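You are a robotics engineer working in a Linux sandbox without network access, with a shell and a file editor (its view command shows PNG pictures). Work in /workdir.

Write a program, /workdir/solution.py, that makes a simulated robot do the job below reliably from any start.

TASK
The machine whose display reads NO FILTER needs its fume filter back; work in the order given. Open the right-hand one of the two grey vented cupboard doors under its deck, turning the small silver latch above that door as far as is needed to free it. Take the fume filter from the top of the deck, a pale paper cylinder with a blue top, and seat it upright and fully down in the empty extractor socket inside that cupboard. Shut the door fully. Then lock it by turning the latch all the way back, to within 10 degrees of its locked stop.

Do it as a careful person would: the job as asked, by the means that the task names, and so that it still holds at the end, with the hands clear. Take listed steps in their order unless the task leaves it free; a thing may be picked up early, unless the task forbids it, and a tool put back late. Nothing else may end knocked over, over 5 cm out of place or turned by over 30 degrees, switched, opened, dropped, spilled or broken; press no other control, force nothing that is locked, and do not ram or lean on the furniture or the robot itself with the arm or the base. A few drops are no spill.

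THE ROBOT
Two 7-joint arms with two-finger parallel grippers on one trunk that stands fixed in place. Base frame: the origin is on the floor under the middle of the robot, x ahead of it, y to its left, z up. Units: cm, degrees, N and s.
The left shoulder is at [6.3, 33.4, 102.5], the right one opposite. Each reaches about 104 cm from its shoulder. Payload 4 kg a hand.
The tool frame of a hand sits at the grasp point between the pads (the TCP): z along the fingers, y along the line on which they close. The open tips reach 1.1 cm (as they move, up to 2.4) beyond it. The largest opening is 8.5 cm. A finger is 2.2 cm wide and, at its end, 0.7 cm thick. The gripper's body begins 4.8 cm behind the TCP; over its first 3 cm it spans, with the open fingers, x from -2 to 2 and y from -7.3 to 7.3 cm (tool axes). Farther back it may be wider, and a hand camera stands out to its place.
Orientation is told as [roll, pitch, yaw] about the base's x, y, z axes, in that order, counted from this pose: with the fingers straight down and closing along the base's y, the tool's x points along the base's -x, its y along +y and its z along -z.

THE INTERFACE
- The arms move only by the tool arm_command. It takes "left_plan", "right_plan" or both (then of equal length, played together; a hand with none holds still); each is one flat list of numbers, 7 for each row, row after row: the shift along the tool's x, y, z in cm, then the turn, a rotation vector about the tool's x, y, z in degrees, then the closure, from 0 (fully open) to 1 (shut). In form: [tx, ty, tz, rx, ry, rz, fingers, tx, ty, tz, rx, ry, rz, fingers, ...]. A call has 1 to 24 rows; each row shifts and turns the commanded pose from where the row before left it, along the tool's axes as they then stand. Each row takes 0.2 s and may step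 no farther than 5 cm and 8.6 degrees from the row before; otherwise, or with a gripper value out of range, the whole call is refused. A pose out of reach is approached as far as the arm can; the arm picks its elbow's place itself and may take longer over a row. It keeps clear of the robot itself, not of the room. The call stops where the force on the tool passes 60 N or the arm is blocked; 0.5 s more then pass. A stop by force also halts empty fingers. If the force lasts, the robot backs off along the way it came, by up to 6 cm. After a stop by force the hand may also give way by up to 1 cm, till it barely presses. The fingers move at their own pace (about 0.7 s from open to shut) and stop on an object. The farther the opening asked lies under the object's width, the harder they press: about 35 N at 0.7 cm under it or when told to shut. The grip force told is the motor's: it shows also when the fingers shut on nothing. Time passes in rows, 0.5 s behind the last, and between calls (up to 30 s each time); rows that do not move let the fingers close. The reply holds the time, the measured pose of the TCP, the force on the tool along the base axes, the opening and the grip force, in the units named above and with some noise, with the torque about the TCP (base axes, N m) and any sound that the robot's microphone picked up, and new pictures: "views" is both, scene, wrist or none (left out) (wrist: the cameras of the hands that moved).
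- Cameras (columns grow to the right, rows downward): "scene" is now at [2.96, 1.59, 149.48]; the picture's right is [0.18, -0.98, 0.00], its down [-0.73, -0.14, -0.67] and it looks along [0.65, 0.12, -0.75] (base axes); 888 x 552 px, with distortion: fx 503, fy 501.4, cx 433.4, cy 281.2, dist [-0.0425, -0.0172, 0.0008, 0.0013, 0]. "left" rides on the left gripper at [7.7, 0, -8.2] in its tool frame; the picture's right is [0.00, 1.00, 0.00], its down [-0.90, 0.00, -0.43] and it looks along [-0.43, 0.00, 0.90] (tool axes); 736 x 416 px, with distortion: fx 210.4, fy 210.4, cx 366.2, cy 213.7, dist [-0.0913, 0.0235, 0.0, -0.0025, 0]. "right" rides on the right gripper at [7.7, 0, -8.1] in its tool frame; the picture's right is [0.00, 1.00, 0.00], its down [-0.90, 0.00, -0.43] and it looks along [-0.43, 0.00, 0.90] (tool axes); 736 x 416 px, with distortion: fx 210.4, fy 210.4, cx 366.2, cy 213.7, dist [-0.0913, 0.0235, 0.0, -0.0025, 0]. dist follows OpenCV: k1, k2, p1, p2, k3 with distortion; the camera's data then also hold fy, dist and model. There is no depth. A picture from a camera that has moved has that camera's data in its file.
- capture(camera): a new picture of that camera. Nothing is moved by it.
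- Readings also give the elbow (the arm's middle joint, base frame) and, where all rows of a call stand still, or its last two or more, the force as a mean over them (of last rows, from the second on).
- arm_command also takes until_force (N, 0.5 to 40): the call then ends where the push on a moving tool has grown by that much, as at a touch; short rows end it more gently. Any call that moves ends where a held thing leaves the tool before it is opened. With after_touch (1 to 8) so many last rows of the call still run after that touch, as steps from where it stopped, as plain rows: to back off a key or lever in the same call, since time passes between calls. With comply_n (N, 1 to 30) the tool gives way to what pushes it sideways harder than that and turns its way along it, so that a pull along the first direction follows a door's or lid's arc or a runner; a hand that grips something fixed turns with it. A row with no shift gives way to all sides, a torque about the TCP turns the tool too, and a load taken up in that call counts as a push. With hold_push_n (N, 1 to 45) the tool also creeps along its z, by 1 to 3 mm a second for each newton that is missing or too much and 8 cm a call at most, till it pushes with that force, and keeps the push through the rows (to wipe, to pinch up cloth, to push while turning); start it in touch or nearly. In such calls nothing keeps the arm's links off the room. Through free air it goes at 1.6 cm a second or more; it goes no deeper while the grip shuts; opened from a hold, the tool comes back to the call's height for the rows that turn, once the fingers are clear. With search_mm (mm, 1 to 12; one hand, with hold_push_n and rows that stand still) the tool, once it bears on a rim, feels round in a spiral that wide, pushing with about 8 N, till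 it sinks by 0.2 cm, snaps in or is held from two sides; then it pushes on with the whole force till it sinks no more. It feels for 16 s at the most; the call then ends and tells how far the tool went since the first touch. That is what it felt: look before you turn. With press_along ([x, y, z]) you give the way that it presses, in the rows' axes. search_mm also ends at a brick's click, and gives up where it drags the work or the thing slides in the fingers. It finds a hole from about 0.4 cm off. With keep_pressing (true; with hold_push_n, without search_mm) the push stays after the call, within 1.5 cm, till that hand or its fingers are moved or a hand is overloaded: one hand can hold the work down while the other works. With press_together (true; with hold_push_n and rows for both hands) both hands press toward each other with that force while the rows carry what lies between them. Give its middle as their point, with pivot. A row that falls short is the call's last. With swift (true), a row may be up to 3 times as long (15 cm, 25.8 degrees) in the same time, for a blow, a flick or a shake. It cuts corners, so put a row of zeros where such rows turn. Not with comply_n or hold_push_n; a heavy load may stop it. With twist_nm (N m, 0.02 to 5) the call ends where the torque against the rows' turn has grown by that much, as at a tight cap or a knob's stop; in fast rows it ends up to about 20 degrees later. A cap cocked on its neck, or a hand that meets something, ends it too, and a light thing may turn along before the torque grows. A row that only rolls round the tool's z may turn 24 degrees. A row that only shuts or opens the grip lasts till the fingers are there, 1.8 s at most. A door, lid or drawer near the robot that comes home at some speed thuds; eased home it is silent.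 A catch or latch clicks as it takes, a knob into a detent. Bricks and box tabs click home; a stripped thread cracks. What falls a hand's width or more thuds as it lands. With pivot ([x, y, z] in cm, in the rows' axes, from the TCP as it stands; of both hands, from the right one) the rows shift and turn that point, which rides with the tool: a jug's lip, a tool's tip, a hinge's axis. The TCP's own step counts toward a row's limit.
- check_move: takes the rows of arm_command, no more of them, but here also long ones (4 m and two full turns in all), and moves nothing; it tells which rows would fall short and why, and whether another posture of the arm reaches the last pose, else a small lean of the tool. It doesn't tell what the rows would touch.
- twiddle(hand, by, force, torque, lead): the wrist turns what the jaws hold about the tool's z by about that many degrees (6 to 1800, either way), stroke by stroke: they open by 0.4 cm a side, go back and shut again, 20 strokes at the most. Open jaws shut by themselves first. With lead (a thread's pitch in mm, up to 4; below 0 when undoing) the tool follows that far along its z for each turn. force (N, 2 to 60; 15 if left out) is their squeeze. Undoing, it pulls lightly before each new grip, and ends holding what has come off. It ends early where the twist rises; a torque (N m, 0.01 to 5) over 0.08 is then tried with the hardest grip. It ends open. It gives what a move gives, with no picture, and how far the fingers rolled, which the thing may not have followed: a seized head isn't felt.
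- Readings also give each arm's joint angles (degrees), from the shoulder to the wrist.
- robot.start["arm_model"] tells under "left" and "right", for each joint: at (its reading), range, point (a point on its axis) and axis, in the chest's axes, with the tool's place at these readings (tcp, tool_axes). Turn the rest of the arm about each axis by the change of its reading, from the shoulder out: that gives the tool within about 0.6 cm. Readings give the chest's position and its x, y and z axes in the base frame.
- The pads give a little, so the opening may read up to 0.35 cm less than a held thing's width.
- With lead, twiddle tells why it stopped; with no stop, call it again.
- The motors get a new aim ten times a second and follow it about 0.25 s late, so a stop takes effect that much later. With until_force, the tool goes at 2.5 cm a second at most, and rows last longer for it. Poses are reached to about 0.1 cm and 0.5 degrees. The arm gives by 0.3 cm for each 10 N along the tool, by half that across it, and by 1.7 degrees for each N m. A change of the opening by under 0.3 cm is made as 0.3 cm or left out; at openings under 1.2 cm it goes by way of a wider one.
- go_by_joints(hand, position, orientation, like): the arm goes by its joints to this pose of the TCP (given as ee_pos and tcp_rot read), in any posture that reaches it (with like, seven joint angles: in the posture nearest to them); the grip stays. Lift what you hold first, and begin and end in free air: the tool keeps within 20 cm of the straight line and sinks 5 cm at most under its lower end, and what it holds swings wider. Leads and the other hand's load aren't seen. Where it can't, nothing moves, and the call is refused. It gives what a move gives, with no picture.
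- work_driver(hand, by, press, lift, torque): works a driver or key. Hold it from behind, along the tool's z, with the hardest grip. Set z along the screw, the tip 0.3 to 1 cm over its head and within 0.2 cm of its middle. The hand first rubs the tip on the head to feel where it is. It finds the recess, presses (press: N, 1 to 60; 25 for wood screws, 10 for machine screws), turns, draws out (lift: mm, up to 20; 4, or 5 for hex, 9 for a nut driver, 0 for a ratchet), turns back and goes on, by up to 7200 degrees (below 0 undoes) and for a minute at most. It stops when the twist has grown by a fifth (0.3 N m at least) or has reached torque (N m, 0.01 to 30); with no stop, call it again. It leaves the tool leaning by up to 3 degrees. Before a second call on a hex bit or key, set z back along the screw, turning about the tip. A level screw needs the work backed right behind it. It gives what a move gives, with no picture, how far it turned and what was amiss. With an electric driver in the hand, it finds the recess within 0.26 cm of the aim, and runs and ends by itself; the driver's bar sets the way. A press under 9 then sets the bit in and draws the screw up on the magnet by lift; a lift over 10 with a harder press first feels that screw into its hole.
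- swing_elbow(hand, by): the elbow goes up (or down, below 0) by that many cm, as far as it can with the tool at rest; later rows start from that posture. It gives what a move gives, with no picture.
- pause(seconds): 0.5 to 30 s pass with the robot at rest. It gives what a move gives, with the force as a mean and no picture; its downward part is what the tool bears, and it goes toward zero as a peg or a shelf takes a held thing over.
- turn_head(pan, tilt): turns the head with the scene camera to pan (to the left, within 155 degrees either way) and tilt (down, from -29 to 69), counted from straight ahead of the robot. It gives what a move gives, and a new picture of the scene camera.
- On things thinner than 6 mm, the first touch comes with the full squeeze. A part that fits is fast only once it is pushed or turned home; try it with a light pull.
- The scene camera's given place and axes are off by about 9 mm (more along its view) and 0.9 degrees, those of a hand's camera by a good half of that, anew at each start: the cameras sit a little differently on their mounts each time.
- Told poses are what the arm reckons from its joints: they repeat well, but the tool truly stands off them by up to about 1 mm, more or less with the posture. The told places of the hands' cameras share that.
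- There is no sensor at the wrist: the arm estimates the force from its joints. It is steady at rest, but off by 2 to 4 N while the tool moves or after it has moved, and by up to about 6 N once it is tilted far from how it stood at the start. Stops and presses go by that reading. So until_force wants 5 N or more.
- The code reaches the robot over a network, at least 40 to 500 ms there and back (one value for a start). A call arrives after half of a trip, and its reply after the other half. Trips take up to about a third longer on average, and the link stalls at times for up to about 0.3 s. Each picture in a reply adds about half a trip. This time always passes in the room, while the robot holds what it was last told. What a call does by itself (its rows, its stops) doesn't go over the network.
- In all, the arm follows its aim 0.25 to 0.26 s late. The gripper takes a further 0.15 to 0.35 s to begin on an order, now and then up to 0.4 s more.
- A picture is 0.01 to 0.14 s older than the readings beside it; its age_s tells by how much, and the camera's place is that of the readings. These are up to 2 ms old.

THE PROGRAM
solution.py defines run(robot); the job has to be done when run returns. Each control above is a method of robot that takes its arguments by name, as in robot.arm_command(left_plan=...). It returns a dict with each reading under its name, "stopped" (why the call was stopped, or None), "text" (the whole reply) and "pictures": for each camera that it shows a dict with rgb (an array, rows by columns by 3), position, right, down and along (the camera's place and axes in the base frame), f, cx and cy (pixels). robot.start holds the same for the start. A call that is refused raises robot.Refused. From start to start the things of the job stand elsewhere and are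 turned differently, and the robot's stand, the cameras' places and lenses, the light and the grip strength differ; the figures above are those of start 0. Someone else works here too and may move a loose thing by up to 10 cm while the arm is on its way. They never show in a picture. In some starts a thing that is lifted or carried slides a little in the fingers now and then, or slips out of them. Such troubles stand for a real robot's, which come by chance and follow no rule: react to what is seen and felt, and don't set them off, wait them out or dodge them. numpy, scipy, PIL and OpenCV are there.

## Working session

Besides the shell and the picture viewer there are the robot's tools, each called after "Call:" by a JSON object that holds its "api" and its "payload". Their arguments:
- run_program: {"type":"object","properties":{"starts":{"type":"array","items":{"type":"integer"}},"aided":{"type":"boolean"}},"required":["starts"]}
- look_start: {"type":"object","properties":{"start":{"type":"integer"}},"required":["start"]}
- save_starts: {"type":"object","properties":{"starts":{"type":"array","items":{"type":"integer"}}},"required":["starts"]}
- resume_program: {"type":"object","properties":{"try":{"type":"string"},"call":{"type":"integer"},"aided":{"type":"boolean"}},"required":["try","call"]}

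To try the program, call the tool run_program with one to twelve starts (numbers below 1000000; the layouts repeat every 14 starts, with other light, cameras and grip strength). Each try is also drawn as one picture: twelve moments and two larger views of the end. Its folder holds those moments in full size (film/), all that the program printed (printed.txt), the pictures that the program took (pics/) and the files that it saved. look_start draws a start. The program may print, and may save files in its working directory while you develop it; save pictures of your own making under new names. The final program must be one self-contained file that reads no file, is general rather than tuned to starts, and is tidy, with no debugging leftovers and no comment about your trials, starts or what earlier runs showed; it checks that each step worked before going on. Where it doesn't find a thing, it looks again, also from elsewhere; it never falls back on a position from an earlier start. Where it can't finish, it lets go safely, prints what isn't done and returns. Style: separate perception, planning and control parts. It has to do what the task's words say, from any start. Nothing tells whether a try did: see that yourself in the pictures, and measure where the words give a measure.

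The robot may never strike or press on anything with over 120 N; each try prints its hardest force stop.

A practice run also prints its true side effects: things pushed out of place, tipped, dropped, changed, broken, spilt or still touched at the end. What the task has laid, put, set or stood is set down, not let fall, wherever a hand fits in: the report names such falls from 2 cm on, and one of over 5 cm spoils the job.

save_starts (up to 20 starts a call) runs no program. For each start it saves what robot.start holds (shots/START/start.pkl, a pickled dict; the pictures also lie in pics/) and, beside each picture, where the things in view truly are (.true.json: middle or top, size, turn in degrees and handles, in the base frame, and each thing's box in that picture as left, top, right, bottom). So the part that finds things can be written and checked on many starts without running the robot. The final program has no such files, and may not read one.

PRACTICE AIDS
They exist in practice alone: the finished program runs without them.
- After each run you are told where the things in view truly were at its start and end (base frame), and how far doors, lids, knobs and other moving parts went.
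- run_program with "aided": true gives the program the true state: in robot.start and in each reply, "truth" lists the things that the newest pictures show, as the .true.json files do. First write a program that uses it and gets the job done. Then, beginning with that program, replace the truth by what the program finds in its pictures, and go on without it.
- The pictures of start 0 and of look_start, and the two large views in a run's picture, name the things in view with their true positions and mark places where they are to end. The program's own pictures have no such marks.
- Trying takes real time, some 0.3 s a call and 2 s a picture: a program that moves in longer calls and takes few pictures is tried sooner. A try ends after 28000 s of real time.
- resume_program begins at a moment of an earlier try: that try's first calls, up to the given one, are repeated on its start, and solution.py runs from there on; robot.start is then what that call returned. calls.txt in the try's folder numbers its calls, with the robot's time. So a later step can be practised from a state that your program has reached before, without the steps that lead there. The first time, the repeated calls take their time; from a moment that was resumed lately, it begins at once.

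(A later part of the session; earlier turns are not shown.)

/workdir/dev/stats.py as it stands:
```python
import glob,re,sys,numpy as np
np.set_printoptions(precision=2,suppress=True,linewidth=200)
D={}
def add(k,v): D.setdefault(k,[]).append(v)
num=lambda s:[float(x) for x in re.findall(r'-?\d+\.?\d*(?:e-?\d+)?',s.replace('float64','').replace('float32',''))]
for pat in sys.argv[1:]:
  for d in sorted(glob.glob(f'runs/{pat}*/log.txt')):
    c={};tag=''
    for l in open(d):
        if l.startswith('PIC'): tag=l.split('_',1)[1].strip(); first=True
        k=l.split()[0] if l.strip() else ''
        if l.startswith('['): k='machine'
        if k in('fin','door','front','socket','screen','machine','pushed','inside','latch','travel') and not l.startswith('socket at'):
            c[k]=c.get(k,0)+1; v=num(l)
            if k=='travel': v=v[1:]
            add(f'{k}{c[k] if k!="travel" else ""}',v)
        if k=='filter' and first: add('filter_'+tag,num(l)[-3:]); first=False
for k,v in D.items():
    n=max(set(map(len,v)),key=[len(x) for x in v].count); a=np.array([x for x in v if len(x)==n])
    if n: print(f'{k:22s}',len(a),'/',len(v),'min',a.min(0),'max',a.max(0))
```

```bash
cd /workdir && cat src/b3_filter.py src/c_plan.py
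```

```text
def facing(frame, eye):
    """The frame turned about its z till its x points at the eye, and the eye's place in it."""
    x, y, z = np.moveaxis(np.sum((eye - frame[..., :3, 3])[..., None] * frame[..., :3, :3], -2), -1, 0)
    return frame @ pose(axes=turn(Z, np.degrees(np.arctan2(y, x)))), np.hypot(x, y), z


def find_socket(view, around, reach):
    """The middle of the empty socket's floor, within that reach of a place at its height, or None."""
    ring = [(arc(3.54, 0, 115, 245, 20), "light", "falls"),
            (arc(4.05, 0, -65, 65, 20), "light", "rises"),
            (arc(4.05, SOCKET_DEPTH, 65, 130, 10), "light", "rises"),
            (arc(4.05, SOCKET_DEPTH, 230, 295, 10), "light", "rises"),
            (arc(3.6, SOCKET_DEPTH, -45, 45, 12), "light", "falls")]

    def outline(values):
        return placed(facing(pose(around + values), view.eye)[0], ring)

    values, score = search(view, outline, grid(*[(-reach, reach, reach / 50)] * 2, (0, 0, 1)))
    values, share = refine(view, outline, values, np.array([1, 1, 0.05]))
    print('socket', values, score, share)  # DEV
    return around + values if score > 0.35 and share > SHOWS else None


def filter_edges(frame, eye):
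    """The edges of the filter, whose frame lies in the middle of its foot with z toward its cap."""
    frame, distance, height = facing(frame, eye)
    half = np.degrees(np.arccos(np.minimum(FILTER_RADIUS / distance, 0.9)))
    top = arc(3.15, FILTER_HEIGHT, half, np.where(height > FILTER_HEIGHT, 360 - half, -half), 24)
    edges = [(top, "blue", "falls"), (top[..., ::2, :], "light", "changes"),
             (arc(3.18, 12.8, 5 - half, half - 5, 24), "blue", "falls"),
             (arc(3.1, 1.0, 15 - half, half - 15, 14), "blue", "rises")]
    for side, order in ((half, 1), (-half, -1)):
        edges += [(arc(3.2, np.linspace(12.95, 13.75, 5)[::order], side, side, 5), "blue", "falls"),
                  (arc(3.15, np.linspace(2, 12, 12)[::order], side, side, 12), "blue", "rises")]
    return placed(frame, edges)


def fit_filter(view, frame_at, trials, spread, width):
    """The filter's frame that fits best, from among these trials, and how much of its outline shows."""
    def outline(values):
        return filter_edges(frame_at(values), view.eye)

    values, score = search(view, outline, trials, width)
    values, share = refine(view, outline, values, np.array(spread), (int(2 * width), int(width) + 1, 3, 2, 2))
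    frame = frame_at(values)
    band = view.sample("blue", view.project(apply(facing(frame, view.eye)[0], arc(3.2, 13.4, -40, 40, 9))))
    print('   filter', values, round(score, 2), round(share, 2), np.median(band).round(2))  # DEV
    return frame, share * (np.median(band) > 0.2)


def filter_on_deck(view, machine):
    """The filter standing or lying on the deck, in a picture of the head's camera, or None."""
    fits = []
    for middle in blobs(view.blue > 0.3, 60)[:6]:
        for lean, height in ((0, FILTER_HEIGHT - 0.5), (90, FILTER_RADIUS)):
            cap = view.at_height(middle, DECK_HEIGHT + height)
            x, y, _ = apply(inv(machine), cap)
            if not (-80 < x < 35 and -3 < y < 46):
                continue

            def frame_at(values):
                axes = turn(Z, values[..., 2]) @ turn(X, lean)
                return pose(cap + values * [1, 1, 0], axes) @ pose((0.5 - FILTER_HEIGHT) * Z)

            trials = grid((-3, 3, 0.4), (-3, 3, 0.4), (0, 354 if lean else 0, 6))
            fits.append(fit_filter(view, frame_at, trials, [1, 1, 5], 2.0))
    frame, share = max(fits, key=lambda fit: fit[1], default=(None, 0))
    return frame if share > SHOWS else None


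def filter_near(view, frame, reach, rise=0.0):
    """The filter, within that reach and rise of the frame in which it is expected, or None."""
    middle = apply(frame, FILTER_HEIGHT / 2 * Z)

    def frame_at(values):
        return pose(middle + values[..., :3], spin(values[..., 3:])) @ pose(-middle) @ frame

    trials = grid(*[(-reach, reach, 0.3)] * 2, (0, rise, 0.3), *[(0, 0, 1)] * 3)
    found, share = fit_filter(view, frame_at, trials, [2, 2, 0.1 + rise, 0.2 + 3 * rise, 0.2 + 3 * rise, 5], 4.0)
    return found if share > SHOWS else None


def filter_in_hand(view, frame):
    """The filter, slid or tipped from the frame in which the fingers are meant to hold it, or None."""
    def frame_at(values):
        return nudged(frame @ pose(FILTER_HEIGHT * Z), values) @ pose(-FILTER_HEIGHT * Z)

    for trials in (grid((-0.4, 0.4, 0.2), (-1, 1.4, 0.2), (-1.6, 0.4, 0.2), (-8, 8, 4), (0, 0, 1)),
                   grid((0, 0, 1), (-3, 7, 0.25), (-7, 2, 0.25), (-42, 30, 6), (0, 0, 1))):
        found, share = fit_filter(view, frame_at, trials, [0.3, 2, 2, 10, 1], 6.0)
        if share > SHOWS + 0.1:
            break
    return found if share > SHOWS else None

# ======================================================================================
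# Planning
# ======================================================================================

CAMERA_BALL = (7.7, 0, -9, 2.2)     # covers a hand's camera, in the tool's frame


class Chain:
    """Kinematics of one arm. Joint angles may come stacked in arrays."""

    def __init__(self, start, side):
        model = start["arm_model"][side]
        chest = pose(start["chest position"], np.array(start["chest axes"]).T)
        self.at = np.array(model["at"])
        self.low, self.high = np.array(model["range"]).T
        self.points = apply(chest, model["point"])
        self.axes = unit(np.array(model["axis"]) @ chest[:3, :3].T)
        self.tool = chest @ pose(model["tcp"], np.array(model["tool_axes"]).T)
        tool, points, axes = self.forward(np.zeros(7))
        self.stretched_axes = tool[:3, :3]
        self.signs = np.round([axis[1 if i % 2 else 2] for i, axis in enumerate(axes)])
        self.shoulder = np.append(points[0, :2], points[1, 2])
        self.lengths = np.diff([points[1, 2], points[3, 2], points[5, 2], tool[2, 3]])

    def forward(self, joints):
        """The tool's pose, and a point on each joint's axis with that axis."""
        change = np.radians(joints - self.at)[..., None, None]
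        stack = change.shape[:-3]
        rotation, shift = np.broadcast_to(np.eye(3), stack + (3, 3)), np.zeros(stack + (3,))
        points, axes = [], []
        for i, (axis, point) in enumerate(zip(self.axes, self.points)):
            points.append(rotation @ point + shift)
            axes.append(rotation @ axis)
            cross, angle = np.cross(np.eye(3), axis), change[..., i, :, :]
            rotation = rotation @ (np.eye(3) + np.sin(angle) * cross + (1 - np.cos(angle)) * cross @ cross)
            shift = points[-1] - rotation @ point
        return pose(shift, rotation) @ self.tool, np.stack(points, -2), np.stack(axes, -2)

    def settle(self, joints, goal, steps=6):
        """Joint angles that reach the goal with the least motion, and how far they miss it."""
        lever = 30.0
        for _ in range(steps):
            tool, points, axes = self.forward(joints)
            twist = np.radians(rotvec(goal[:3, :3] @ tool[..., :3, :3].swapaxes(-1, -2)))
            error = np.concatenate([goal[:3, 3] - tool[..., :3, 3], lever * twist], -1)
            rates = np.concatenate([np.cross(axes, tool[..., None, :3, 3] - points), lever * axes], -1)
            pull = np.linalg.solve(rates.swapaxes(-1, -2) @ rates + np.eye(6), error[..., None])
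            joints = joints + np.degrees(rates @ pull)[..., 0]
        return joints, norm(error, axis=-1)

    def postures(self, goal):
        """Postures that reach the goal, with the elbow's swing away from straight up for each."""
        upper, fore, hand = self.lengths
        wrist = goal[:3, 3] - hand * goal[:3, 2]
        reach = norm(wrist - self.shoulder)
        if not 20 < reach < upper + fore - 0.4:
            return np.zeros((0, 7)), np.zeros(0)
        way = (wrist - self.shoulder) / reach
        along = (upper ** 2 - fore ** 2 + reach ** 2) / (2 * reach)
        swings = np.arange(-70.0, 71.0, 10.0)
        out = np.sqrt(upper ** 2 - along ** 2) * unit(Z - way * way[2])
        elbow = self.shoulder + along * way + turn(way, swings) @ out
        links = unit(elbow - self.shoulder), unit(wrist - elbow)
        hinge = unit(np.cross(*links))
        first, second = (np.stack([np.cross(hinge, link), hinge, link], -1) for link in links)
        at_shoulder = Rotation.from_matrix(first).as_euler("ZYZ", degrees=True)
        at_elbow = np.degrees(np.arccos(np.sum(links[0] * links[1], 1)))
        rest = second.swapaxes(1, 2) @ goal[:3, :3] @ self.stretched_axes.T
        at_wrist = Rotation.from_matrix(rest).as_euler("ZYZ", degrees=True)
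        joints = np.vstack([np.column_stack([at_shoulder, at_elbow, angles])
                            for angles in (at_wrist, at_wrist * [1, -1, 1] + [180, 0, 180])])
        joints, miss = self.settle((joints * self.signs + 180) % 360 - 180, goal)
        good = (miss < 0.2) & (self.margin(joints) > 3)
        return joints[good], np.tile(swings, 2)[good]

    def trace(self, joints, poses):
        """The postures that the arm goes through along these poses, or None if it falls short."""
        track, tool = [joints], self.forward(joints)[0]
        for goal in poses:
            for tool in between(tool, goal, 2.0, 5.0):
                joints, miss = self.settle(joints, tool, 4)
                if miss > 0.3 or self.margin(joints) < 1:
                    return None
                track.append(joints)
        return np.array(track)

    def margin(self, joints):
        return np.minimum(joints - self.low, self.high - joints).min(-1)

    def balls(self, joints, opening, load=()):
        """Centres and radii of balls that cover the arm, the hand and its load."""
        tool, points, _ = self.forward(joints)
        centres, radii = [], []
        for near, far, count, radius in ((1, 3, 7, 5.5), (3, 5, 6, 4.8), (5, 6, 4, 4.4)):
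            for s in np.linspace(0, 1, count):
                centres.append((1 - s) * points[..., near, :] + s * points[..., far, :])
                radii.append(radius)
        hand = [(0, 0, -10, 4.2), CAMERA_BALL, *load]
        for side in (1, -1):
            hand += [(5, 3 * side, -15.5, 2.5), (0, 4.5 * side, -7, 2.5),
                     (0, (opening / 2 + 1.2) * side, -3, 2.0), (0, (opening / 2 + 0.4) * side, 0.5, 1.2)]
        hand = np.array(hand, float)
        return np.concatenate([np.stack(centres, -2), apply(tool, hand[:, :3])], -2), np.append(radii, hand[:, 3])


class Room:
    """What the arms have to keep clear of."""

    FIXED = np.array([
        [(-140, -0.5, 0), (44, 106, DECK_HEIGHT)],      # cabinet
        [(-72, 42, 86), (44, 106, 200)],                # control panel and laser housing
        [(-140, 23, 86), (-73, 50, 106)],               # racks
        [(16.5, -10.5, 0), (21.5, -6, 150)],            # guard posts, their rail and what they guard
        [(16.5, -70, 0), (21.5, -65, 150)],
        [(16.5, -70, 75), (21.5, -6, 82)],
        [(20, -70, 0), (100, -2, 150)],
        [(28, -2, 0), (100, 50, 150)]], float)
    DOOR = np.array([
        [(0, 0, 10), (DOOR_WIDTH + 0.5, 2.2, DOOR_TOP)],
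        [(32, -4, 42), (34, 0, 58)],                    # handle
        [(20, 2, 72), (24, 5, 79)]], float)             # the latch's keeper
    TRUNK = np.array([                                  # the robot's own, in the base frame
        [(-8, -39, 83), (12.5, 39, 89.7)],
        [(-12, -8, 0), (6, 8, 165)],
        [(-15, -45, 0), (17, 45, 75)]], float)

    def __init__(self, machine):
        self.machine = machine
        self.door_angle = 0.0
        self.filter_anywhere = True                     # then the whole deck counts as high as the filter

    def clearance(self, centres, radii, balls):
        """Least gap between an arm's balls and the room, the trunk and some other balls (x, y, z, radius)."""
        def gap(points, sizes, boxes):
            outside = np.maximum(boxes[:, 0] - points[..., None, :], points[..., None, :] - boxes[:, 1])
            distance = norm(np.maximum(outside, 0), axis=-1) + np.minimum(outside.max(-1), 0)
            return (distance.min(-1) - sizes).min(-1)

        local = apply(inv(self.machine), centres)
        fixed = self.FIXED.copy()
        fixed[0, 1, 2] += FILTER_HEIGHT * self.filter_anywhere
        apart = norm(centres[..., None, :] - balls[:, :3], axis=-1) - balls[:, 3]
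        return np.min([gap(local, radii, fixed),
                       gap(apply(inv(door_frame(self.door_angle)), local), radii, self.DOOR),
                       gap(centres[..., 2:, :], radii[2:], self.TRUNK),
                       (apart.min(-1) - radii).min(-1)], 0)


def choose_posture(chain, clearance, approach, then=()):
    """The best posture for a pose, such that the arm can go on through the poses that follow.

    Returns its cost and joint angles, or None.
    """
    joints, swings = chain.postures(approach)
    if not len(joints):
        return None
    gaps = clearance(joints)
    costs = (0.1 * np.abs(swings) + 0.05 * np.abs(joints[:, 4]) + np.maximum(7 - gaps, 0) ** 2
             + 0.1 * np.maximum(15 - chain.margin(joints), 0) ** 2)
    for k in np.argsort(costs)[:6]:
        if gaps[k] > 1 and chain.trace(joints[k], then) is not None:
            return costs[k], joints[k]
    return None


def plan_route(chain, clearance, start, goal):
    """Postures to pass through, with straight joint motion between them, and the least gap on the way."""
    share = np.linspace(0, 1, 13)[1:, None]
    way = np.linspace(0, 1, 3 * len(share) + 1)[1:]
    wanted = np.min([np.full_like(way, 5.0), clearance(start) + 12 * way - 0.5,
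                     clearance(goal) + 12 * (1 - way) - 0.5], 0)

    def rate(vias):
        ends = np.ones((len(vias), 1, 1))
        corners = np.concatenate([ends * start, vias, ends * goal], 1)
        track = corners[:, :-1, None] * (1 - share) + corners[:, 1:, None] * share
        gaps = clearance(track.reshape(len(vias), -1, 7))
        lack = np.sum(np.maximum(wanted - gaps, 0) ** 2, 1)
        return norm(np.diff(corners, axis=1), axis=-1).sum(1) + 10 * lack, lack, gaps.min(1)

    straight = np.linspace(start, goal, 4)[1:-1]
    cost, lack, least = (value[0] for value in rate(straight[None]))
    if lack == 0:
        return [goal], least
    best = (cost, [goal], least)
    random = np.random.default_rng(0)
    for width in (20.0, 35.0, 55.0):
        mean, spread = straight, np.full((2, 7), width)
        for _ in range(14):
            vias = np.clip(mean + spread * random.standard_normal((100, 2, 7)), chain.low + 8, chain.high - 8)
            costs, lacks, gaps = rate(vias)
            top = np.argsort(costs)[:12]
            mean, spread = vias[top].mean(0), 0.3 * spread + 0.7 * vias[top].std(0)
            if costs[top[0]] < best[0]:
                best, lack = (costs[top[0]], [*vias[top[0]], goal], gaps[top[0]]), lacks[top[0]]
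        if lack < 4:
            break
    return best[1:]


PARKED = np.array([-60.0, 0, 0, 70, 0, 100, 145])      # the left arm, drawn in and out of the head's view
AJAR, WIDE_OPEN, NEARLY_SHUT, SHUT = 36.0, 90.0, 30.0, 1.8
LATCH_TOUCH, LATCH_GRIP = 2.4, 3.05  # the tool's distance from the latch where the fingertips meet it, and to turn it

# The tool in the filter's frame, whose y is turned to the way that the hand comes from.
GRIP = pose(6.5 * Z, aim(0, 15))
LOW_HAND_GRIP = pose(9 * Z, aim(0, -20))  # for a filter that lies with its cap away from the arm
STANDOFF, NEAR = pose((0, -17, 3)), pose((0, -7.5, 0))  # shifts of a grip on the way to it
ENTRY = turn(Z, -10.0)              # that frame's axes on the way into the cupboard, clear of the guard post
MOUTH = 25.0                        # how far before the socket that way begins
OVER_RIM = SOCKET_DEPTH + 1.3
LIFT = 3.0                          # how high the filter is carried over the deck


def at_latch(distance, angle=0.0):
    return pose(LATCH - distance * Y, aim(0, 0, angle))


def at_handle(angle):
    return backed_off(pose(apply(door_frame(angle), HANDLE), aim(25 + 0.1 * angle, 30 + 0.3 * angle)), 0.8)


def over_door(angle, height):
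    return door_frame(angle) @ pose((STRADDLE, np.mean(DOOR_FACES), DOOR_TOP + height), aim(-90, 85))


def pushing_door(angle):
    spot = apply(door_frame(angle), (27, DOOR_FACES[0], 66))
    return backed_off(pose(spot, aim(10 + 0.3 * angle, 20 + 0.6 * angle)), TIP_REACH)


def before_socket(socket, distance, height=OVER_RIM):
    """The filter's frame on its way into the cupboard."""
    return pose(socket, ENTRY) @ pose((0, -distance, height))


def off_the_deck(held, socket):
    """The filter's frames at the deck's edge, half turned, and then high over the cupboard's mouth."""
    high = before_socket(socket, MOUTH, DECK_HEIGHT + LIFT - SOCKET_FLOOR)
    x, y, _ = held[:3, 3]
    edge = pose(((2 * x + high[0, 3]) / 3, min(y, FILTER_RADIUS), high[2, 3]))
    return turned_like(edge, (held + high) / 2), high


def sunk(frame, socket):
    """Whether the filter's foot is inside the socket's rim."""
    x, y, z = frame[:3, 3] - socket
    return np.hypot(x, y) < FILTER_RADIUS and z < SOCKET_DEPTH - 0.7


def seated(frame, socket):
    return sunk(frame, socket) and frame[2, 3] < SOCKET_FLOOR + 0.6 and lean(frame) < 6


def filter_balls(frame):
    return np.column_stack([apply(frame, np.outer([2.5, 7, 11.5], Z)), np.full(3, FILTER_RADIUS + 0.3)])


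def lean(frame):
    return np.degrees(np.arccos(np.clip(frame[2, 2], -1, 1)))


def turned_like(frame, model):
    """The filter's frame, turned about its axis till its y is nearest to the model's."""
    return facing(frame, frame[:3, 3] + model[:3, 0])[0]


def headroom(tool):
    """How far the hand's camera stays under the top of the cupboard's opening."""
    return DOOR_TOP - apply(tool, CAMERA_BALL[:3])[2] - CAMERA_BALL[3]


def fits_cupboard(grip):
    """Whether the filter, held with the tool at this pose in its frame, is held safely and can go in."""
    pitch = -np.degrees(np.arcsin(grip[2, 2]))
    held_safely = grip[2, 3] > 4.8 and abs(grip[1, 3]) < 1.1 and 3 < pitch < 27
    return held_safely and headroom(raised(grip, SOCKET_FLOOR + OVER_RIM)) > 0


def choose_side(chain, clearance, frame, grip):
    """The filter's frame, turned to the side from which the arm takes it best, or None."""
    wanted = -Z if lean(frame) > 45 else unit((frame[:3, 3] - chain.shoulder) * [1, 1, 0])
    options = []
    for heading in np.arange(0.0, 360.0, 8.0):
        turned = frame @ pose(axes=turn(Z, heading))
        askew = np.degrees(np.arccos(np.clip(turned[:3, 1] @ wanted, -1, 1)))
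        approach = [turned @ NEAR @ grip, turned @ grip]
        choice = askew < 60 and choose_posture(chain, clearance, turned @ STANDOFF @ grip, approach)
        if choice and clearance(chain.trace(choice[1], approach)).min() > 0.5:
            options.append((choice[0] + 0.1 * askew, turned))
    return min(options, key=lambda option: option[0], default=(0, None))[1]
```

```bash
cd /workdir && cat src/d_ctrl.py
```

```text
# ======================================================================================
# Control
# ======================================================================================

class Arm:
    """Moves one arm. The readings are shared between the arms."""

    ROWS_PER_CALL = 24

    def __init__(self, robot, side, readings):
        self.robot, self.side, self.readings = robot, side, readings
        self.chain = Chain(robot.start, side)
        self.closure = 1 - min(self.opening / FULL_OPENING, 1)
        self.mount = None           # the correction to its camera's told pose, once it is measured
        self.grip = None            # the tool's pose in the filter's frame, while the hand holds it

    def read(self, name):
        return np.array(self.readings[f"{self.side}_{name}"], float)

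    @property
    def joints(self):
        return self.read("joint angles")

    @property
    def opening(self):
        return float(self.read("opening"))

    @property
    def tool(self):
        turned = Rotation.from_euler("xyz", self.read("tcp_rot"), degrees=True).as_matrix()
        return pose(self.read("ee_pos"), turned @ TOOL_AT_REST)

    @property
    def is_loaded(self):
        """Whether the fingers press on something as wide as the filter."""
        return self.opening > FILTER_RADIUS and self.read("grip_force") > 5

    @property
    def held(self):
        """The frame of the filter, as it was last seen to sit in the fingers."""
        return self.tool @ inv(self.grip)

    def look(self):
        picture = self.robot.capture(camera=self.side)["pictures"][self.side]
        keep(self, picture)  # DEV
        if self.mount is None and self.opening > FULL_OPENING - 0.1:
            self.mount = mount_correction(picture, self.tool)
        return View(picture) if self.mount is None else View(picture, self.mount)

    def follow(self, poses, step=2.5, swing=6.0, rest=0, **options):
        """Goes straight from pose to pose. Returns whether it got to the end without a stop."""
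        rows, tool = [], self.tool
        for goal in poses:
            for ahead in between(tool, goal, step, swing):
                change = inv(tool) @ ahead
                rows.append([*change[:3, 3], *rotvec(change[:3, :3]), self.closure])
                tool = ahead
        rows += [[0.0] * 6 + [self.closure]] * rest
        for first in range(0, len(rows), self.ROWS_PER_CALL):
            plan = np.ravel(rows[first:first + self.ROWS_PER_CALL]).tolist()
            reply = self.robot.arm_command(**{f"{self.side}_plan": plan}, **options)
            self.readings.update(reply)
            trace(self, reply, tool, len(rows))  # DEV
            if reply["stopped"]:
                return False
        return norm(self.tool[:3, 3] - tool[:3, 3]) < 2.0

    def move(self, poses, **options):
        """Like follow, where nothing should be met on the way."""
        if not self.follow(poses, **options):
            raise Trouble(f"the {self.side} arm was held up: {self.readings['stopped'] or 'out of reach'}")

    def touch(self, poses, force, step=0.25):
        """Creeps on until the tool meets something. Returns whether it did."""
        self.follow(poses, step=step, swing=1.0, until_force=force)
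        return bool(self.readings["stopped"])

    def set_opening(self, width):
        self.closure = 1 - width / FULL_OPENING
        self.follow([], rest=4)

    def go_through(self, postures):
        """Goes by the joints, in legs that are short enough for the tool to keep near a straight line."""
        for goal in postures:
            start = self.joints
            for count in range(1, 9):
                legs = np.linspace(start, goal, count + 1)
                curve = self.chain.forward(np.linspace(legs[:-1], legs[1:], 9))[0][..., :3, 3]
                sag = np.minimum(curve[0, :, 2], curve[-1, :, 2]) - curve[..., 2]
                if norm(curve - np.linspace(curve[0], curve[-1], 9), axis=-1).max() < 8 and sag.max() < 3:
                    break
            for posture in legs[1:]:
                self.go_to_posture(posture)

    def go_to_posture(self, posture):
        tool = self.chain.forward(posture)[0]
        try:
            reply = self.robot.go_by_joints(hand=self.side, position=tool[:3, 3].tolist(),
                                            orientation=roll_pitch_yaw(tool), like=posture.tolist())
        except self.robot.Refused:
            print("REFUSED", posture)  # DEV
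            self.move(self.chain.forward(np.linspace(self.joints, posture, 9)[1:])[0])
            return
        self.readings.update(reply)
        print("  joints t", reply["time"], posture.round(), "off", np.abs(self.joints - posture).max().round(1))  # DEV
        if reply["stopped"]:
            raise Trouble(f"the {self.side} arm was held up: {reply['stopped']}")
```

```bash
cd /workdir && cat src/e_job.py
```

```text
class Job:
    """The steps of the job. Each looks at how things stand, so it can be tried again after withdraw."""

    def __init__(self, robot):
        self.robot = robot
        readings = dict(robot.start)
        self.left, self.right = Arm(robot, "left", readings), Arm(robot, "right", readings)
        self.resting = {self.left: PARKED, self.right: self.right.joints}
        self.room = None
        self.socket = None          # the middle of its floor, in the machine frame
        self.filter_inside = False  # whether the filter was last seen in the cupboard
        JOB.append(self)  # DEV

    def attempt(self, step, times):
        """Tries a step till it works, withdrawing after each failure. Returns None, or what last went wrong."""
        for count in range(times):
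            try:
                if count:
                    self.withdraw()
                print("STEP", step.__name__)  # DEV
                step()
                return None
            except (Trouble, self.robot.Refused) as trouble:
                reason = str(trouble)
                print("! trouble:", reason[:150], self.right.readings["time"])  # DEV
        with suppress(Trouble, self.robot.Refused):
            self.withdraw()
        return reason

    def withdraw(self):
        """Lets go, with the filter set down first, and takes the hand into free air."""
        if self.room is None:
            return
        arm = self.right if self.is_resting(self.left) else self.left
        if arm.grip is not None and arm.is_loaded:
            self.set_down(arm)
        elif arm.grip is not None:
            self.let_go(arm, 9)
        elif not self.in_cupboard(arm) and self.clearance(arm)(arm.joints) < 6:
            arm.set_opening(min(arm.opening + 3, FULL_OPENING))
            arm.follow([backed_off(arm.tool, 8)], step=1.5)
        if self.in_cupboard(arm):
            self.back_out(arm)
        self.rest(self.left)

    # ---- Getting about ----

    def at(self, local):
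        return self.room.machine @ local

    def local(self, frame):
        return inv(self.room.machine) @ frame

    def clearance(self, arm, standing=None, loaded=True):
        """The least gap round the arm as a function of its joints, with the filter standing there or held."""
        other = self.left if arm is self.right else self.right
        balls = [np.column_stack(other.chain.balls(other.joints, FULL_OPENING))]
        balls += [] if standing is None else [filter_balls(standing)]
        load = filter_balls(inv(arm.grip)) if loaded and arm.grip is not None else ()
        return lambda joints: self.room.clearance(*arm.chain.balls(joints, arm.opening, load), np.vstack(balls))

    def travel_to(self, arm, posture, standing=None):
        route, gap = plan_route(arm.chain, self.clearance(arm, standing), arm.joints, posture)
        print("travel", len(route), round(gap, 1))  # DEV
        if gap < 0.3:
            raise Trouble(f"the {arm.side} arm has no free way")
        arm.go_through(route)

    def travel(self, arm, goal, then=(), standing=None):
        """Goes to a pose, in a posture from which the arm can go on through the poses that follow."""
        choice = choose_posture(arm.chain, self.clearance(arm, standing), goal, then)
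        if choice is None:
            raise Trouble(f"the {arm.side} arm can't get where it has to")
        self.travel_to(arm, choice[1], standing)

    def carry(self, arm, poses, then=()):
        """Takes the filter straight from pose to pose if the way is free, else round to the last of them."""
        track = arm.chain.trace(arm.joints, poses)
        if track is not None and arm.chain.trace(track[-1], then) is not None:
            gaps = self.clearance(arm)(track)
            if gaps.min() > min(1, gaps[0] - 0.3):
                return arm.move(poses, rest=1)
        print("! carry by joints")  # DEV
        self.travel(arm, poses[-1], then)

    def is_resting(self, arm):
        return norm((arm.tool - arm.chain.forward(self.resting[arm])[0])[:3, 3]) < 5

    def rest(self, arm):
        """Takes an empty hand up from the deck and out of the way."""
        if not self.is_resting(arm):
            height = arm.tool[2, 3] - DECK_HEIGHT
            if 0 < height < FILTER_HEIGHT + 6:
                arm.move([raised(arm.tool, FILTER_HEIGHT + 6 - height)])
            self.room.filter_anywhere = True
            self.travel_to(arm, self.resting[arm])

    def in_cupboard(self, arm):
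        _, y, z = self.local(arm.tool)[:3, 3]
        return self.room.door_angle > NEARLY_SHUT * 2 and y > -9 and z < DOOR_TOP

    def back_out(self, arm):
        depth = self.local(arm.tool)[1, 3] + 12
        arm.move([self.at(pose(-depth * ENTRY @ Y)) @ self.local(arm.tool)], step=1.5)

    def turn_head(self, pan, tilt):
        picture = self.robot.turn_head(pan=float(pan), tilt=float(tilt))["pictures"]["scene"]
        keep(self.right, picture)  # DEV
        return View(picture)

    def look_toward(self, place):
        x, y, z = apply(self.room.machine, place) - self.robot.start["pictures"]["scene"]["position"]
        return self.turn_head(np.degrees(np.arctan2(y, x)), np.degrees(np.arctan2(-z, np.hypot(x, y))))

    # ---- The machine and its latch ----

    def find_machine(self):
        if not self.is_resting(self.left):
            self.left.go_through([PARKED])
        for tilt in (45, 33):
            for pan in (25, -10, 60, -45, 95, -80):
                view = self.turn_head(pan, tilt)
                for machine in find_machines(view):
                    if asks_for_filter(view, machine):
                        self.room = Room(machine)
                        return
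        raise Trouble("no display in sight reads NO FILTER")

    def find_latch(self):
        arm = self.right
        arm.set_opening(FULL_OPENING)
        for look in (pose((0, -13, 83), aim(0, 10)), pose((-4, -15, 86), aim(10, 20)), at_latch(10)):
            self.travel(arm, self.at(look))
            machine = find_front(arm.look(), self.room.machine)
            if machine is not None and arm.mount is not None:
                self.room.machine = machine
                return
        raise Trouble("the latch doesn't show")

    def look_at_latch(self):
        """The machine's frame as it shows from close by, and the latch's angle."""
        arm = self.right
        arm.closure = 0.0
        for look in (at_latch(6), raised(at_latch(5.5), -2.5), raised(at_latch(7), 2)):
            arm.move([self.at(look)], rest=2)
            view = arm.look()
            machine = find_front(view, self.room.machine)
            angle = None if machine is None else latch_angle(view, machine)
            if angle is not None:
                return machine, angle
        raise Trouble("the latch's fin doesn't show")

    def grip_latch(self, angle):
        """Feels for the latch's face, which fixes how far off the machine stands, and pinches the fin."""
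        arm = self.right
        arm.closure = 0.7
        arm.move([self.at(at_latch(LATCH_TOUCH + 1.6, angle))], rest=1)
        if not arm.touch([self.at(at_latch(LATCH_TOUCH - 1.2, angle))], 6):
            raise Trouble("the fingers didn't meet the latch")
        offset = self.local(arm.tool)[1, 3] - at_latch(LATCH_TOUCH)[1, 3]
        print("latch offset", offset)  # DEV
        self.room.machine = self.at(pose(offset * Y))
        arm.move([self.at(at_latch(LATCH_GRIP, angle))], rest=1)
        arm.set_opening(0)

    def turn_latch(self, goal, tolerance):
        arm = self.right
        self.travel(arm, self.at(at_latch(10)), [self.at(at_latch(2, angle)) for angle in (-5, 95)])
        self.room.machine, angle = self.look_at_latch()
        if abs(angle - goal) > tolerance:
            self.grip_latch(angle)
            arm.follow([self.at(at_latch(LATCH_GRIP, goal))], swing=3.0, twist_nm=0.45)
            arm.set_opening(2.5)
            arm.move([backed_off(arm.tool, 3)])
            _, angle = self.look_at_latch()
        arm.move([self.at(at_latch(12))])
        if abs(angle - goal) > tolerance:
            raise Trouble(f"the latch stands at {angle:.0f} degrees")

    def unlock(self):
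        self.turn_latch(LATCH_FREE - 3, 10)

    def lock(self):
        self.turn_latch(LATCH_LOCKED - 2, 7)

    # ---- The door ----

    def pull_door(self):
        arm, first = self.right, self.room.door_angle
        arm.set_opening(4.5)
        handle = self.at(at_handle(first))
        self.travel(arm, backed_off(handle, 8), [handle, self.at(at_handle(AJAR))])
        arm.move([handle], step=1.0, until_force=10)
        arm.set_opening(0)
        if not 0.7 < arm.opening < 1.8:
            raise Trouble("the fingers missed the door's handle")
        angles = np.append(first + np.arange(0.5, 4, 1), np.arange(first + 5, AJAR + 1, 2))
        arm.follow([self.at(at_handle(angle)) for angle in angles], comply_n=12)
        if arm.opening > 0.7:
            angles = np.arange(0, 60, 0.5)
            apart = [norm(self.at(at_handle(angle))[:3, 3] - arm.tool[:3, 3]) for angle in angles]
            self.room.door_angle = angles[np.argmin(apart)]
        arm.set_opening(4.5)
        arm.move([backed_off(arm.tool, 5)])
        if self.room.door_angle < AJAR - 8:
            raise Trouble("the door didn't come open")

    def look_at_door(self):
        for height in (7, 12, 4):
            self.right.move([self.at(over_door(self.room.door_angle, height))], rest=1)
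            angle = door_angle(self.right.look(), self.room.machine)
            if angle is not None:
                self.room.door_angle = angle
                return angle
        raise Trouble("the door's top edge doesn't show")

    def swing_door(self, goal):
        """Leads the door by its top edge, loosely between the fingers."""
        arm, first = self.right, self.room.door_angle
        arm.set_opening(6)
        way = [self.at(over_door(angle, -0.6)) for angle in np.linspace(first, goal, 4)]
        self.travel(arm, self.at(over_door(first, 7)), way)
        first = self.look_at_door()
        arm.move([self.at(over_door(first, 3))])
        arm.move([self.at(over_door(first, -0.6))], step=1.0, until_force=10)
        arm.set_opening(2.8)
        arm.follow([self.at(over_door(angle, -0.6)) for angle in np.linspace(first, goal, 21)[1:]])
        x, y, _ = self.local(arm.tool)[:3, 3] - HINGE
        self.room.door_angle = np.degrees(np.arctan2(-y, x) + np.mean(DOOR_FACES) / STRADDLE)
        arm.set_opening(6)
        if abs(self.look_at_door() - goal) > 6:
            raise Trouble(f"the door stands at {self.room.door_angle:.0f} degrees")

    def open_door(self):
        if self.room.door_angle < AJAR - 8:
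            self.pull_door()
        self.swing_door(WIDE_OPEN)

    def pushed_to(self):
        """The door's angle if the fingertips are against it."""
        x, y, _ = apply(self.local(self.right.tool), TIP_REACH * Z) - HINGE
        return np.degrees(np.arctan2(DOOR_FACES[0] - y, x))

    def shut_door(self):
        arm = self.right
        if self.room.door_angle > NEARLY_SHUT + 6:
            self.swing_door(NEARLY_SHUT)
        first = self.room.door_angle + 12
        arm.set_opening(0)
        self.travel(arm, self.at(pushing_door(first)), [self.at(pushing_door(angle)) for angle in (first / 2, 0)])
        arm.follow([self.at(pushing_door(angle)) for angle in np.arange(first, 5, -2)], step=1.0, until_force=12)
        for force in (10, 16):
            way = [self.at(pushing_door(angle)) for angle in np.arange(self.pushed_to(), -3, -1)]
            if arm.touch(way, force) and self.pushed_to() < SHUT:
                break
        self.room.door_angle = max(self.pushed_to(), 0.0)
        print("pushed to", self.pushed_to())  # DEV
        arm.move([backed_off(arm.tool, 7)])
        if self.room.door_angle > SHUT:
            raise Trouble(f"the door stopped {self.room.door_angle:.0f} degrees short")

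    # ---- Taking the filter and setting it down ----

    def find_filter(self):
        """Looks over the deck, if need be with the right arm out of the way."""
        for count, place in enumerate(((-15, 15, 90), (-5, 15, 90), (-45, 15, 90))):
            if count:
                self.rest(self.right)
            frame = filter_on_deck(self.look_toward(place), self.room.machine)
            if frame is not None:
                self.room.filter_anywhere = False
                return frame
        raise Trouble("the filter isn't on the deck")

    def close_in(self, arm, frame, grip):
        """Goes from the standoff to the filter, looking on the way. Returns the filter's frame."""
        for stage, reach in ((NEAR, 11), (pose(), 5)):
            seen = filter_near(arm.look(), frame, reach)
            if seen is None or norm(seen[:3, 3] - frame[:3, 3]) > reach / 2:
                raise Trouble("the filter isn't where it was")
            frame = turned_like(seen, frame)
            distance = -(inv(frame) @ arm.tool)[1, 3]
            arm.move([frame @ pose(-distance * Y) @ grip, frame @ stage @ grip], step=1.5, rest=2)
        return frame

    def close_on(self, arm, frame):
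        seen = filter_in_hand(arm.look(), frame)
        if seen is None or norm((inv(seen) @ arm.tool)[:2, 3]) > 0.8:
            raise Trouble("the filter isn't between the fingers")
        arm.set_opening(0)
        if abs(arm.opening - 2 * FILTER_RADIUS) > 0.8:
            raise Trouble("the fingers didn't close on the filter")
        arm.grip = inv(seen) @ arm.tool

    def fetch(self, arm, frame, grip):
        arm.set_opening(FULL_OPENING)
        self.travel(arm, frame @ STANDOFF @ grip, [frame @ grip], standing=frame)
        self.close_on(arm, self.close_in(arm, frame, grip))
        arm.move([raised(arm.tool, LIFT if lean(frame) < 45 else FILTER_HEIGHT - LIFT)], step=1.0, rest=1)

    def check_grip(self, arm):
        """Sees how the filter now sits in the fingers, and returns its frame."""
        seen = filter_in_hand(arm.look(), arm.held) if arm.is_loaded else None
        if seen is None:
            raise Trouble("the filter has slipped")
        arm.grip = inv(seen) @ arm.tool
        print("grip", arm.grip[:3, 3], "pitch", -np.degrees(np.arcsin(arm.grip[2, 2])).round(1), "foot", self.local(seen)[:3, 3], "lean", lean(seen).round(1))  # DEV
        return seen

    def let_go(self, arm, distance):
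        """Opens the fingers and draws them back: level in the cupboard, rising elsewhere."""
        arm.grip = None
        arm.set_opening(FULL_OPENING)
        way = -arm.tool[:3, 2]
        way[2] = 0.0 if self.in_cupboard(arm) else max(way[2], 0.25)
        arm.move([pose(distance * unit(way)) @ arm.tool], step=1.0, rest=2)

    def set_down(self, arm):
        """Stands the filter on the deck, right there if it is over it, or leaves it in the socket."""
        with suppress(Trouble):
            self.check_grip(arm)
        held = self.local(arm.held)
        x, y, z = held[:3, 3]
        if self.in_cupboard(arm):
            if sunk(held, self.socket):
                return self.let_go(arm, 9)
            rise = min(SOCKET_FLOOR + OVER_RIM - z, headroom(arm.tool))
            arm.move([raised(arm.tool, max(rise, 0))], step=0.5)
            self.back_out(arm)
        self.filter_inside = False
        if y > 2 and z > DECK_HEIGHT - 1 and lean(held) < 10:
            self.stand_at(arm, self.at(turned_like(pose((x, max(y, 3.5), DECK_HEIGHT)), held)))
        else:
            self.stand_on_free_deck(arm)

    def stand_on_free_deck(self, arm):
        x, y, z = self.local(arm.held)[:3, 3]
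        spot = self.at(pose((*np.clip((x, y), *FREE_DECK), DECK_HEIGHT)))
        frame = choose_side(arm.chain, self.clearance(arm, loaded=False), spot, arm.grip)
        if frame is None:
            raise Trouble("the filter can't be put on the deck")
        way = [raised(arm.tool, max(DECK_HEIGHT + LIFT - z, 0)), raised(frame, LIFT) @ arm.grip]
        self.carry(arm, way, [frame @ arm.grip])
        with suppress(Trouble):
            self.check_grip(arm)
        self.stand_at(arm, frame)

    def stand_at(self, arm, frame):
        arm.move([raised(frame, 0.8) @ arm.grip], step=0.5, until_force=8)
        if not arm.touch([raised(frame, -1.5) @ arm.grip], 7) and self.check_grip(arm)[2, 3] > DECK_HEIGHT + 0.4:
            raise Trouble("the filter didn't come down on the deck")
        self.let_go(arm, 14)

    def stand_within_reach(self, frame):
        """Stands up a filter that lies, or brings nearer one that the right hand can't take."""
        self.rest(self.right)
        self.room.filter_anywhere = False
        for grip, arm in product((GRIP, LOW_HAND_GRIP), (self.right, self.left)):
            side = choose_side(arm.chain, self.clearance(arm), frame, grip)
            if side is not None:
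                self.fetch(arm, side, grip)
                self.check_grip(arm)
                self.stand_on_free_deck(arm)
                return self.rest(self.left)
        raise Trouble("neither hand can take the filter")

    def pick_up(self):
        """Lifts the filter off the deck, upright in the right hand."""
        arm = self.right
        for _ in range(2):
            frame = self.find_filter()
            side = choose_side(arm.chain, self.clearance(arm), frame, GRIP) if lean(frame) < 45 else None
            if side is not None:
                return self.fetch(arm, side, GRIP)
            self.stand_within_reach(frame)
        raise Trouble("the filter is out of the right hand's reach")

    # ---- Seating the filter ----

    def holding(self, distance, height=OVER_RIM):
        """The right tool's pose with the filter, as it is held, that far before and over the socket."""
        return self.at(before_socket(self.socket, distance, height)) @ self.right.grip

    def check_fit(self):
        if not fits_cupboard(self.right.grip):
            raise Trouble("the filter has slid too far in the fingers")

    def find_socket(self):
        arm = self.right
        mouth = before_socket(EXTRACTOR, MOUTH, 3) @ GRIP
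        arm.set_opening(FULL_OPENING)
        self.travel(arm, self.at(mouth), [self.at(before_socket(EXTRACTOR, 0, 0)) @ GRIP])
        for shift in ((0, 0, 0), (0, 6, 1), (-4, 5, 0)):
            arm.move([self.at(pose(shift) @ mouth)], rest=1)
            seen = find_socket(arm.look(), apply(self.room.machine, EXTRACTOR), 11)
            if seen is not None:
                arm.move([self.at(before_socket(apply(inv(self.room.machine), seen), 9, 2)) @ GRIP], step=1.5, rest=2)
                seen = find_socket(arm.look(), seen, 2)
                arm.move([self.at(mouth)])
            if seen is not None:
                self.socket = apply(inv(self.room.machine), seen)
                print("socket at", self.socket)  # DEV
                return
        raise Trouble("the empty socket doesn't show")

    def carry_to_socket(self):
        """Takes the lifted filter over the deck's edge, down to the cupboard and in, watching the grip."""
        arm = self.right
        held = self.local(self.check_grip(arm))
        self.check_fit()
        edge, high = off_the_deck(held, self.socket)
        self.carry(arm, [self.at(edge) @ arm.grip])
        self.check_grip(arm)
        self.check_fit()
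        self.carry(arm, [self.at(high) @ arm.grip, self.holding(MOUTH)], [self.holding(0, 0)])
        self.filter_inside = True
        for here, ahead, options in ((MOUTH, 9, {}), (9, 0, {"until_force": 10})):
            self.check_grip(arm)
            self.check_fit()
            arm.move([self.holding(here), self.holding(ahead)], step=1.5, rest=1, **options)

    def lower_into_socket(self):
        arm = self.right
        held = self.local(self.check_grip(arm))
        for search_mm in (0, 0, 6, 10):
            if not sunk(held, self.socket):
                self.check_fit()
                over_rim = raised(arm.tool, SOCKET_FLOOR + OVER_RIM - held[2, 3])
                arm.move([over_rim, self.holding(0)], step=0.5, rest=1)
            arm.touch([self.holding(0, -1.2)], 8)
            if search_mm:
                arm.follow([], rest=4, hold_push_n=12, search_mm=search_mm, press_along=(-arm.tool[2, :3]).tolist())
            held = self.local(self.check_grip(arm))
            if seated(held, self.socket):
                return self.let_go(arm, 9)
            print("! on the rim")  # DEV
        raise Trouble("the filter doesn't go down into the socket")

    def look_inside(self):
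        """The filter's frame if it shows in or near the socket, and whether it is seated by that and the display."""
        arm = self.right
        for distance, height in ((16, 2), (21, 4)):
            arm.move([self.at(before_socket(self.socket, distance, height)) @ GRIP], rest=2)
            seen = filter_near(arm.look(), self.at(before_socket(self.socket, 0, 0)), 6, 3.3)
            if seen is not None:
                break
        arm.move([self.at(before_socket(self.socket, MOUTH, 3)) @ GRIP])
        asks = asks_for_filter(self.look_toward(DISPLAY - 15 * Z), self.room.machine)
        print("inside", None if seen is None else (self.local(seen)[:3, 3] - self.socket, lean(seen)), "asks", asks)  # DEV
        if seen is None:
            return None, asks is not None and not asks
        return seen, seated(self.local(seen), self.socket) and not asks

    def take_in_cupboard(self, frame):
        if frame is None or lean(frame) > 25:
            self.filter_inside = False
            raise Trouble("the filter has fallen")
        frame = turned_like(frame, self.at(pose(axes=ENTRY)))
        self.right.move([frame @ NEAR @ GRIP, frame @ GRIP], step=1.0, rest=2, until_force=10)
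        self.close_on(self.right, frame)

    def seat_filter(self):
        if self.socket is None:
            self.find_socket()
        if self.filter_inside:
            frame, done = self.look_inside()
            if done:
                return
            self.take_in_cupboard(frame)
        else:
            self.pick_up()
            self.carry_to_socket()
        self.lower_into_socket()
        if not self.look_inside()[1]:
            raise Trouble("the filter isn't seated")


def run(robot):
    job = Job(robot)
    steps = [("find the machine", job.find_machine, 1), ("find the latch", job.find_latch, 2),
             ("unlock the door", job.unlock, 3), ("open the door", job.open_door, 3),
             ("seat the filter", job.seat_filter, 10), ("shut the door", job.shut_door, 3),
             ("lock the door", job.lock, 3)]
    for index, (_, step, times) in enumerate(steps):
        reason = job.attempt(step, times)
        if reason is not None:
            print(f"Not done: {', '.join(name for name, _, _ in steps[index:])} ({reason}).")
            return
```

```bash
cd /workdir && python3 dev/stats.py 015 2>&1 | cut -c1-220 | head -40; for s in 28 33; do echo "=== $s"; grep -v "^  rows\|^  joints\|^   filter\|^PIC" runs/015_start$s/log.txt | cut -c1-170 | sed -n '14,80p'; done
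```

```text
machine1               6 / 6 min [  0.15  -4.49 -45.46   0.93   1.  ] max [  0.9    1.49 -44.72   1.     1.  ]
screen1                6 / 6 min [8055.   42.   13.  187.   44.] max [8462.   47.   33.  191.   46.]
travel                 67 / 67 min [2.] max [11.1]
front1                 6 / 6 min [-1.37 -1.61 -2.1   1.    0.91] max [1.09 2.59 0.59 1.   1.  ]
front2                 6 / 6 min [-0.03 -0.43 -0.15  0.97  0.93] max [0.06 0.02 0.65 1.   0.99]
fin1                   6 / 6 min [ 0.04  0.   -0.08 20.    0.71] max [ 0.08  0.    0.04 25.    0.91]
latch1                 6 / 6 min [-0.18] max [0.23]
front3                 6 / 6 min [-0.   -0.2  -0.3   1.    0.95] max [0.02 0.2  0.07 1.   1.  ]
fin2                   6 / 6 min [-0.04  0.   -0.   84.    0.94] max [ 0.08  0.    0.12 88.    1.  ]
door1                  6 / 6 min [34.6   0.1   0.71] max [35.9   0.3   0.84]
door2                  6 / 6 min [90.5  -0.1   0.61] max [92.    0.4   0.78]
socket1                6 / 6 min [-0.04  0.15 -0.11  0.8   0.76] max [0.44 0.67 0.01 0.84 0.89]
socket2                6 / 6 min [-0.46 -0.26  0.    0.94  0.94] max [ 0.   -0.03  0.1   0.97  1.  ]
filter_look_toward     14 / 14 min [ 0.18  0.24 -0.13] max [0.78 0.98 0.77]
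filter_close_in        26 / 26 min [0.77 0.86 0.57] max [0.85 1.   0.76]
filter_check_grip      50 / 50 min [0.5  0.56 0.5 ] max [0.81 0.94 0.79]
filter_close_on        12 / 12 min [0.71 0.78 0.57] max [0.81 0.94 0.8 ]
filter_look_inside     6 / 6 min [0.69 0.79 0.61] max [0.73 0.87 0.67]
screen2                6 / 6 min [7644.   25.   10.  187.   43.] max [8468.   52.   42.  193.   47.]
inside1                6 / 6 min [-0.04  0.68 -0.19  0.53] max [ 0.18  1.25 -0.05  1.69]
door3                  6 / 6 min [91.3   0.2   0.61] max [92.    0.4   0.72]
door4                  6 / 6 min [28.9   0.1   0.82] max [29.5   0.3   0.93]
pushed1                6 / 6 min [0.39] max [0.76]
front4                 6 / 6 min [-0.02 -0.17 -0.31  1.    0.94] max [0.03 0.2  0.18 1.   0.99]
fin3                   6 / 6 min [ 0.    0.   -0.   83.    0.97] max [ 0.04  0.    0.08 87.    1.  ]
latch2                 6 / 6 min [-0.18] max [0.18]
front5                 6 / 6 min [-0.05 -0.22 -0.36  1.    0.92] max [0.01 0.25 0.12 1.   0.99]
fin4                   6 / 6 min [ 0.    0.   -0.08 -2.    0.65] max [0.04 0.   0.08 3.   0.92]
=== 28
fin [ 0.08  0.   -0.   88.  ] 0.94200295
STEP open_door
travel 3 5.2
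travel 3 3.0
door [35.9  0.3] 0.70810646
door [91.5  0.4] 0.653598
STEP seat_filter
travel 3 4.1
socket [ 0.44  0.45 -0.03] 0.8133445 0.8611111111111112
socket [-0.46 -0.26  0.1 ] 0.9416469 0.9722222222222222
socket at [-1.65 13.12 51.57]
travel 3 4.2
grip [-0.05  0.16  6.58] pitch 15.0 foot [13.49  3.68 88.97] lean 0.4
grip [-0.03  0.21  6.51] pitch 15.0 foot [ 6.89  3.16 89.15] lean 0.6
grip [-0.06  0.21  6.48] pitch 15.0 foot [ -5.61 -11.53  55.44] lean 0.4
grip [-0.09  0.21  6.53] pitch 14.9 foot [-3.22  4.34 55.63] lean 0.4
grip [-0.07  0.24  6.56] pitch 14.8 foot [-1.65 13.11 55.49] lean 0.1
screen 8167 (37, 30, 189, 44)
inside (array([ 0.1 ,  0.68, -0.05]), np.float64(1.0062359859791274)) asks False
STEP shut_door
travel 3 4.1
door [91.3  0.3] 0.6586562
door [29.3  0.1] 0.81991893
travel 3 4.7
pushed to 0.5578762190349676
STEP lock
travel 1 6.5
front [ 0.01  0.13 -0.31] 1.0 0.94268066
fin [ 0.04  0.   -0.   85.  ] 0.9662047
latch offset -0.13283614100739127
front [0.   0.15 0.04] 1.0 0.9176256
fin [ 0.04  0.   -0.08 -2.  ] 0.65224177
=== 33
fin [ 0.04  0.    0.04 87.  ] 0.97766
STEP open_door
travel 3 4.8
travel 3 3.1
door [34.6  0.1] 0.84266144
door [91.3  0.3] 0.6574727
STEP seat_filter
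travel 3 4.1
socket [0.21 0.67 0.01] 0.8018461 0.8194444444444444
socket [-0.32 -0.22  0.02] 0.9549329 0.9444444444444444
socket at [-1.9  13.24 51.53]
travel 3 4.2
grip [-0.01 -0.08  6.55] pitch 14.9 foot [-35.24   1.9   89.06] lean 0.8
! trouble: the right arm was held up: stopped in row 10 (right hand): the arm was blocked (forearm on something outside); the commanded pose is now the measured  165.8
grip [-0.08 -0.04  6.52] pitch 14.6 foot [-9.79  6.11 89.07] lean 18.6
grip [ 0.02 -0.08  6.54] pitch 14.9 foot [-9.97  7.08 88.97] lean 0.7
STEP seat_filter
travel 1 7.3
grip [-0.03  0.13  6.68] pitch 15.1 foot [-9.69  7.06 89.02] lean 0.9
grip [-0.02  0.11  6.66] pitch 15.2 foot [-8.53  3.14 88.95] lean 0.2
grip [0.01 0.12 6.58] pitch 15.3 foot [ -6.13 -11.1   55.57] lean 0.5
grip [-0.01  0.2   6.62] pitch 14.6 foot [-3.46  4.16 55.5 ] lean 0.7
grip [-0.03  0.26  6.64] pitch 14.1 foot [-1.91 13.03 55.42] lean 0.7
grip [-0.05  0.21  6.65] pitch 14.2 foot [-1.83 13.32 51.51] lean 0.1
screen 8468 (50, 42, 193, 47)
inside (array([-0.04,  1.25, -0.08]), np.float64(1.6881756055205286)) asks False
STEP shut_door
travel 3 3.8
door [91.3  0.3] 0.6577262
door [29.5  0.3] 0.8803673
travel 3 4.7
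pushed to 0.3911976734396792
STEP lock
travel 1 6.6
front [ 0.01  0.2  -0.08] 1.0 0.9514864
fin [ 0.04  0.   -0.   85.  ] 0.97596186
latch offset -0.18112668368876994
front [-0.01  0.25 -0.36] 1.0 0.977678
fin [ 0.04  0.   -0.    3.  ] 0.6828063
```

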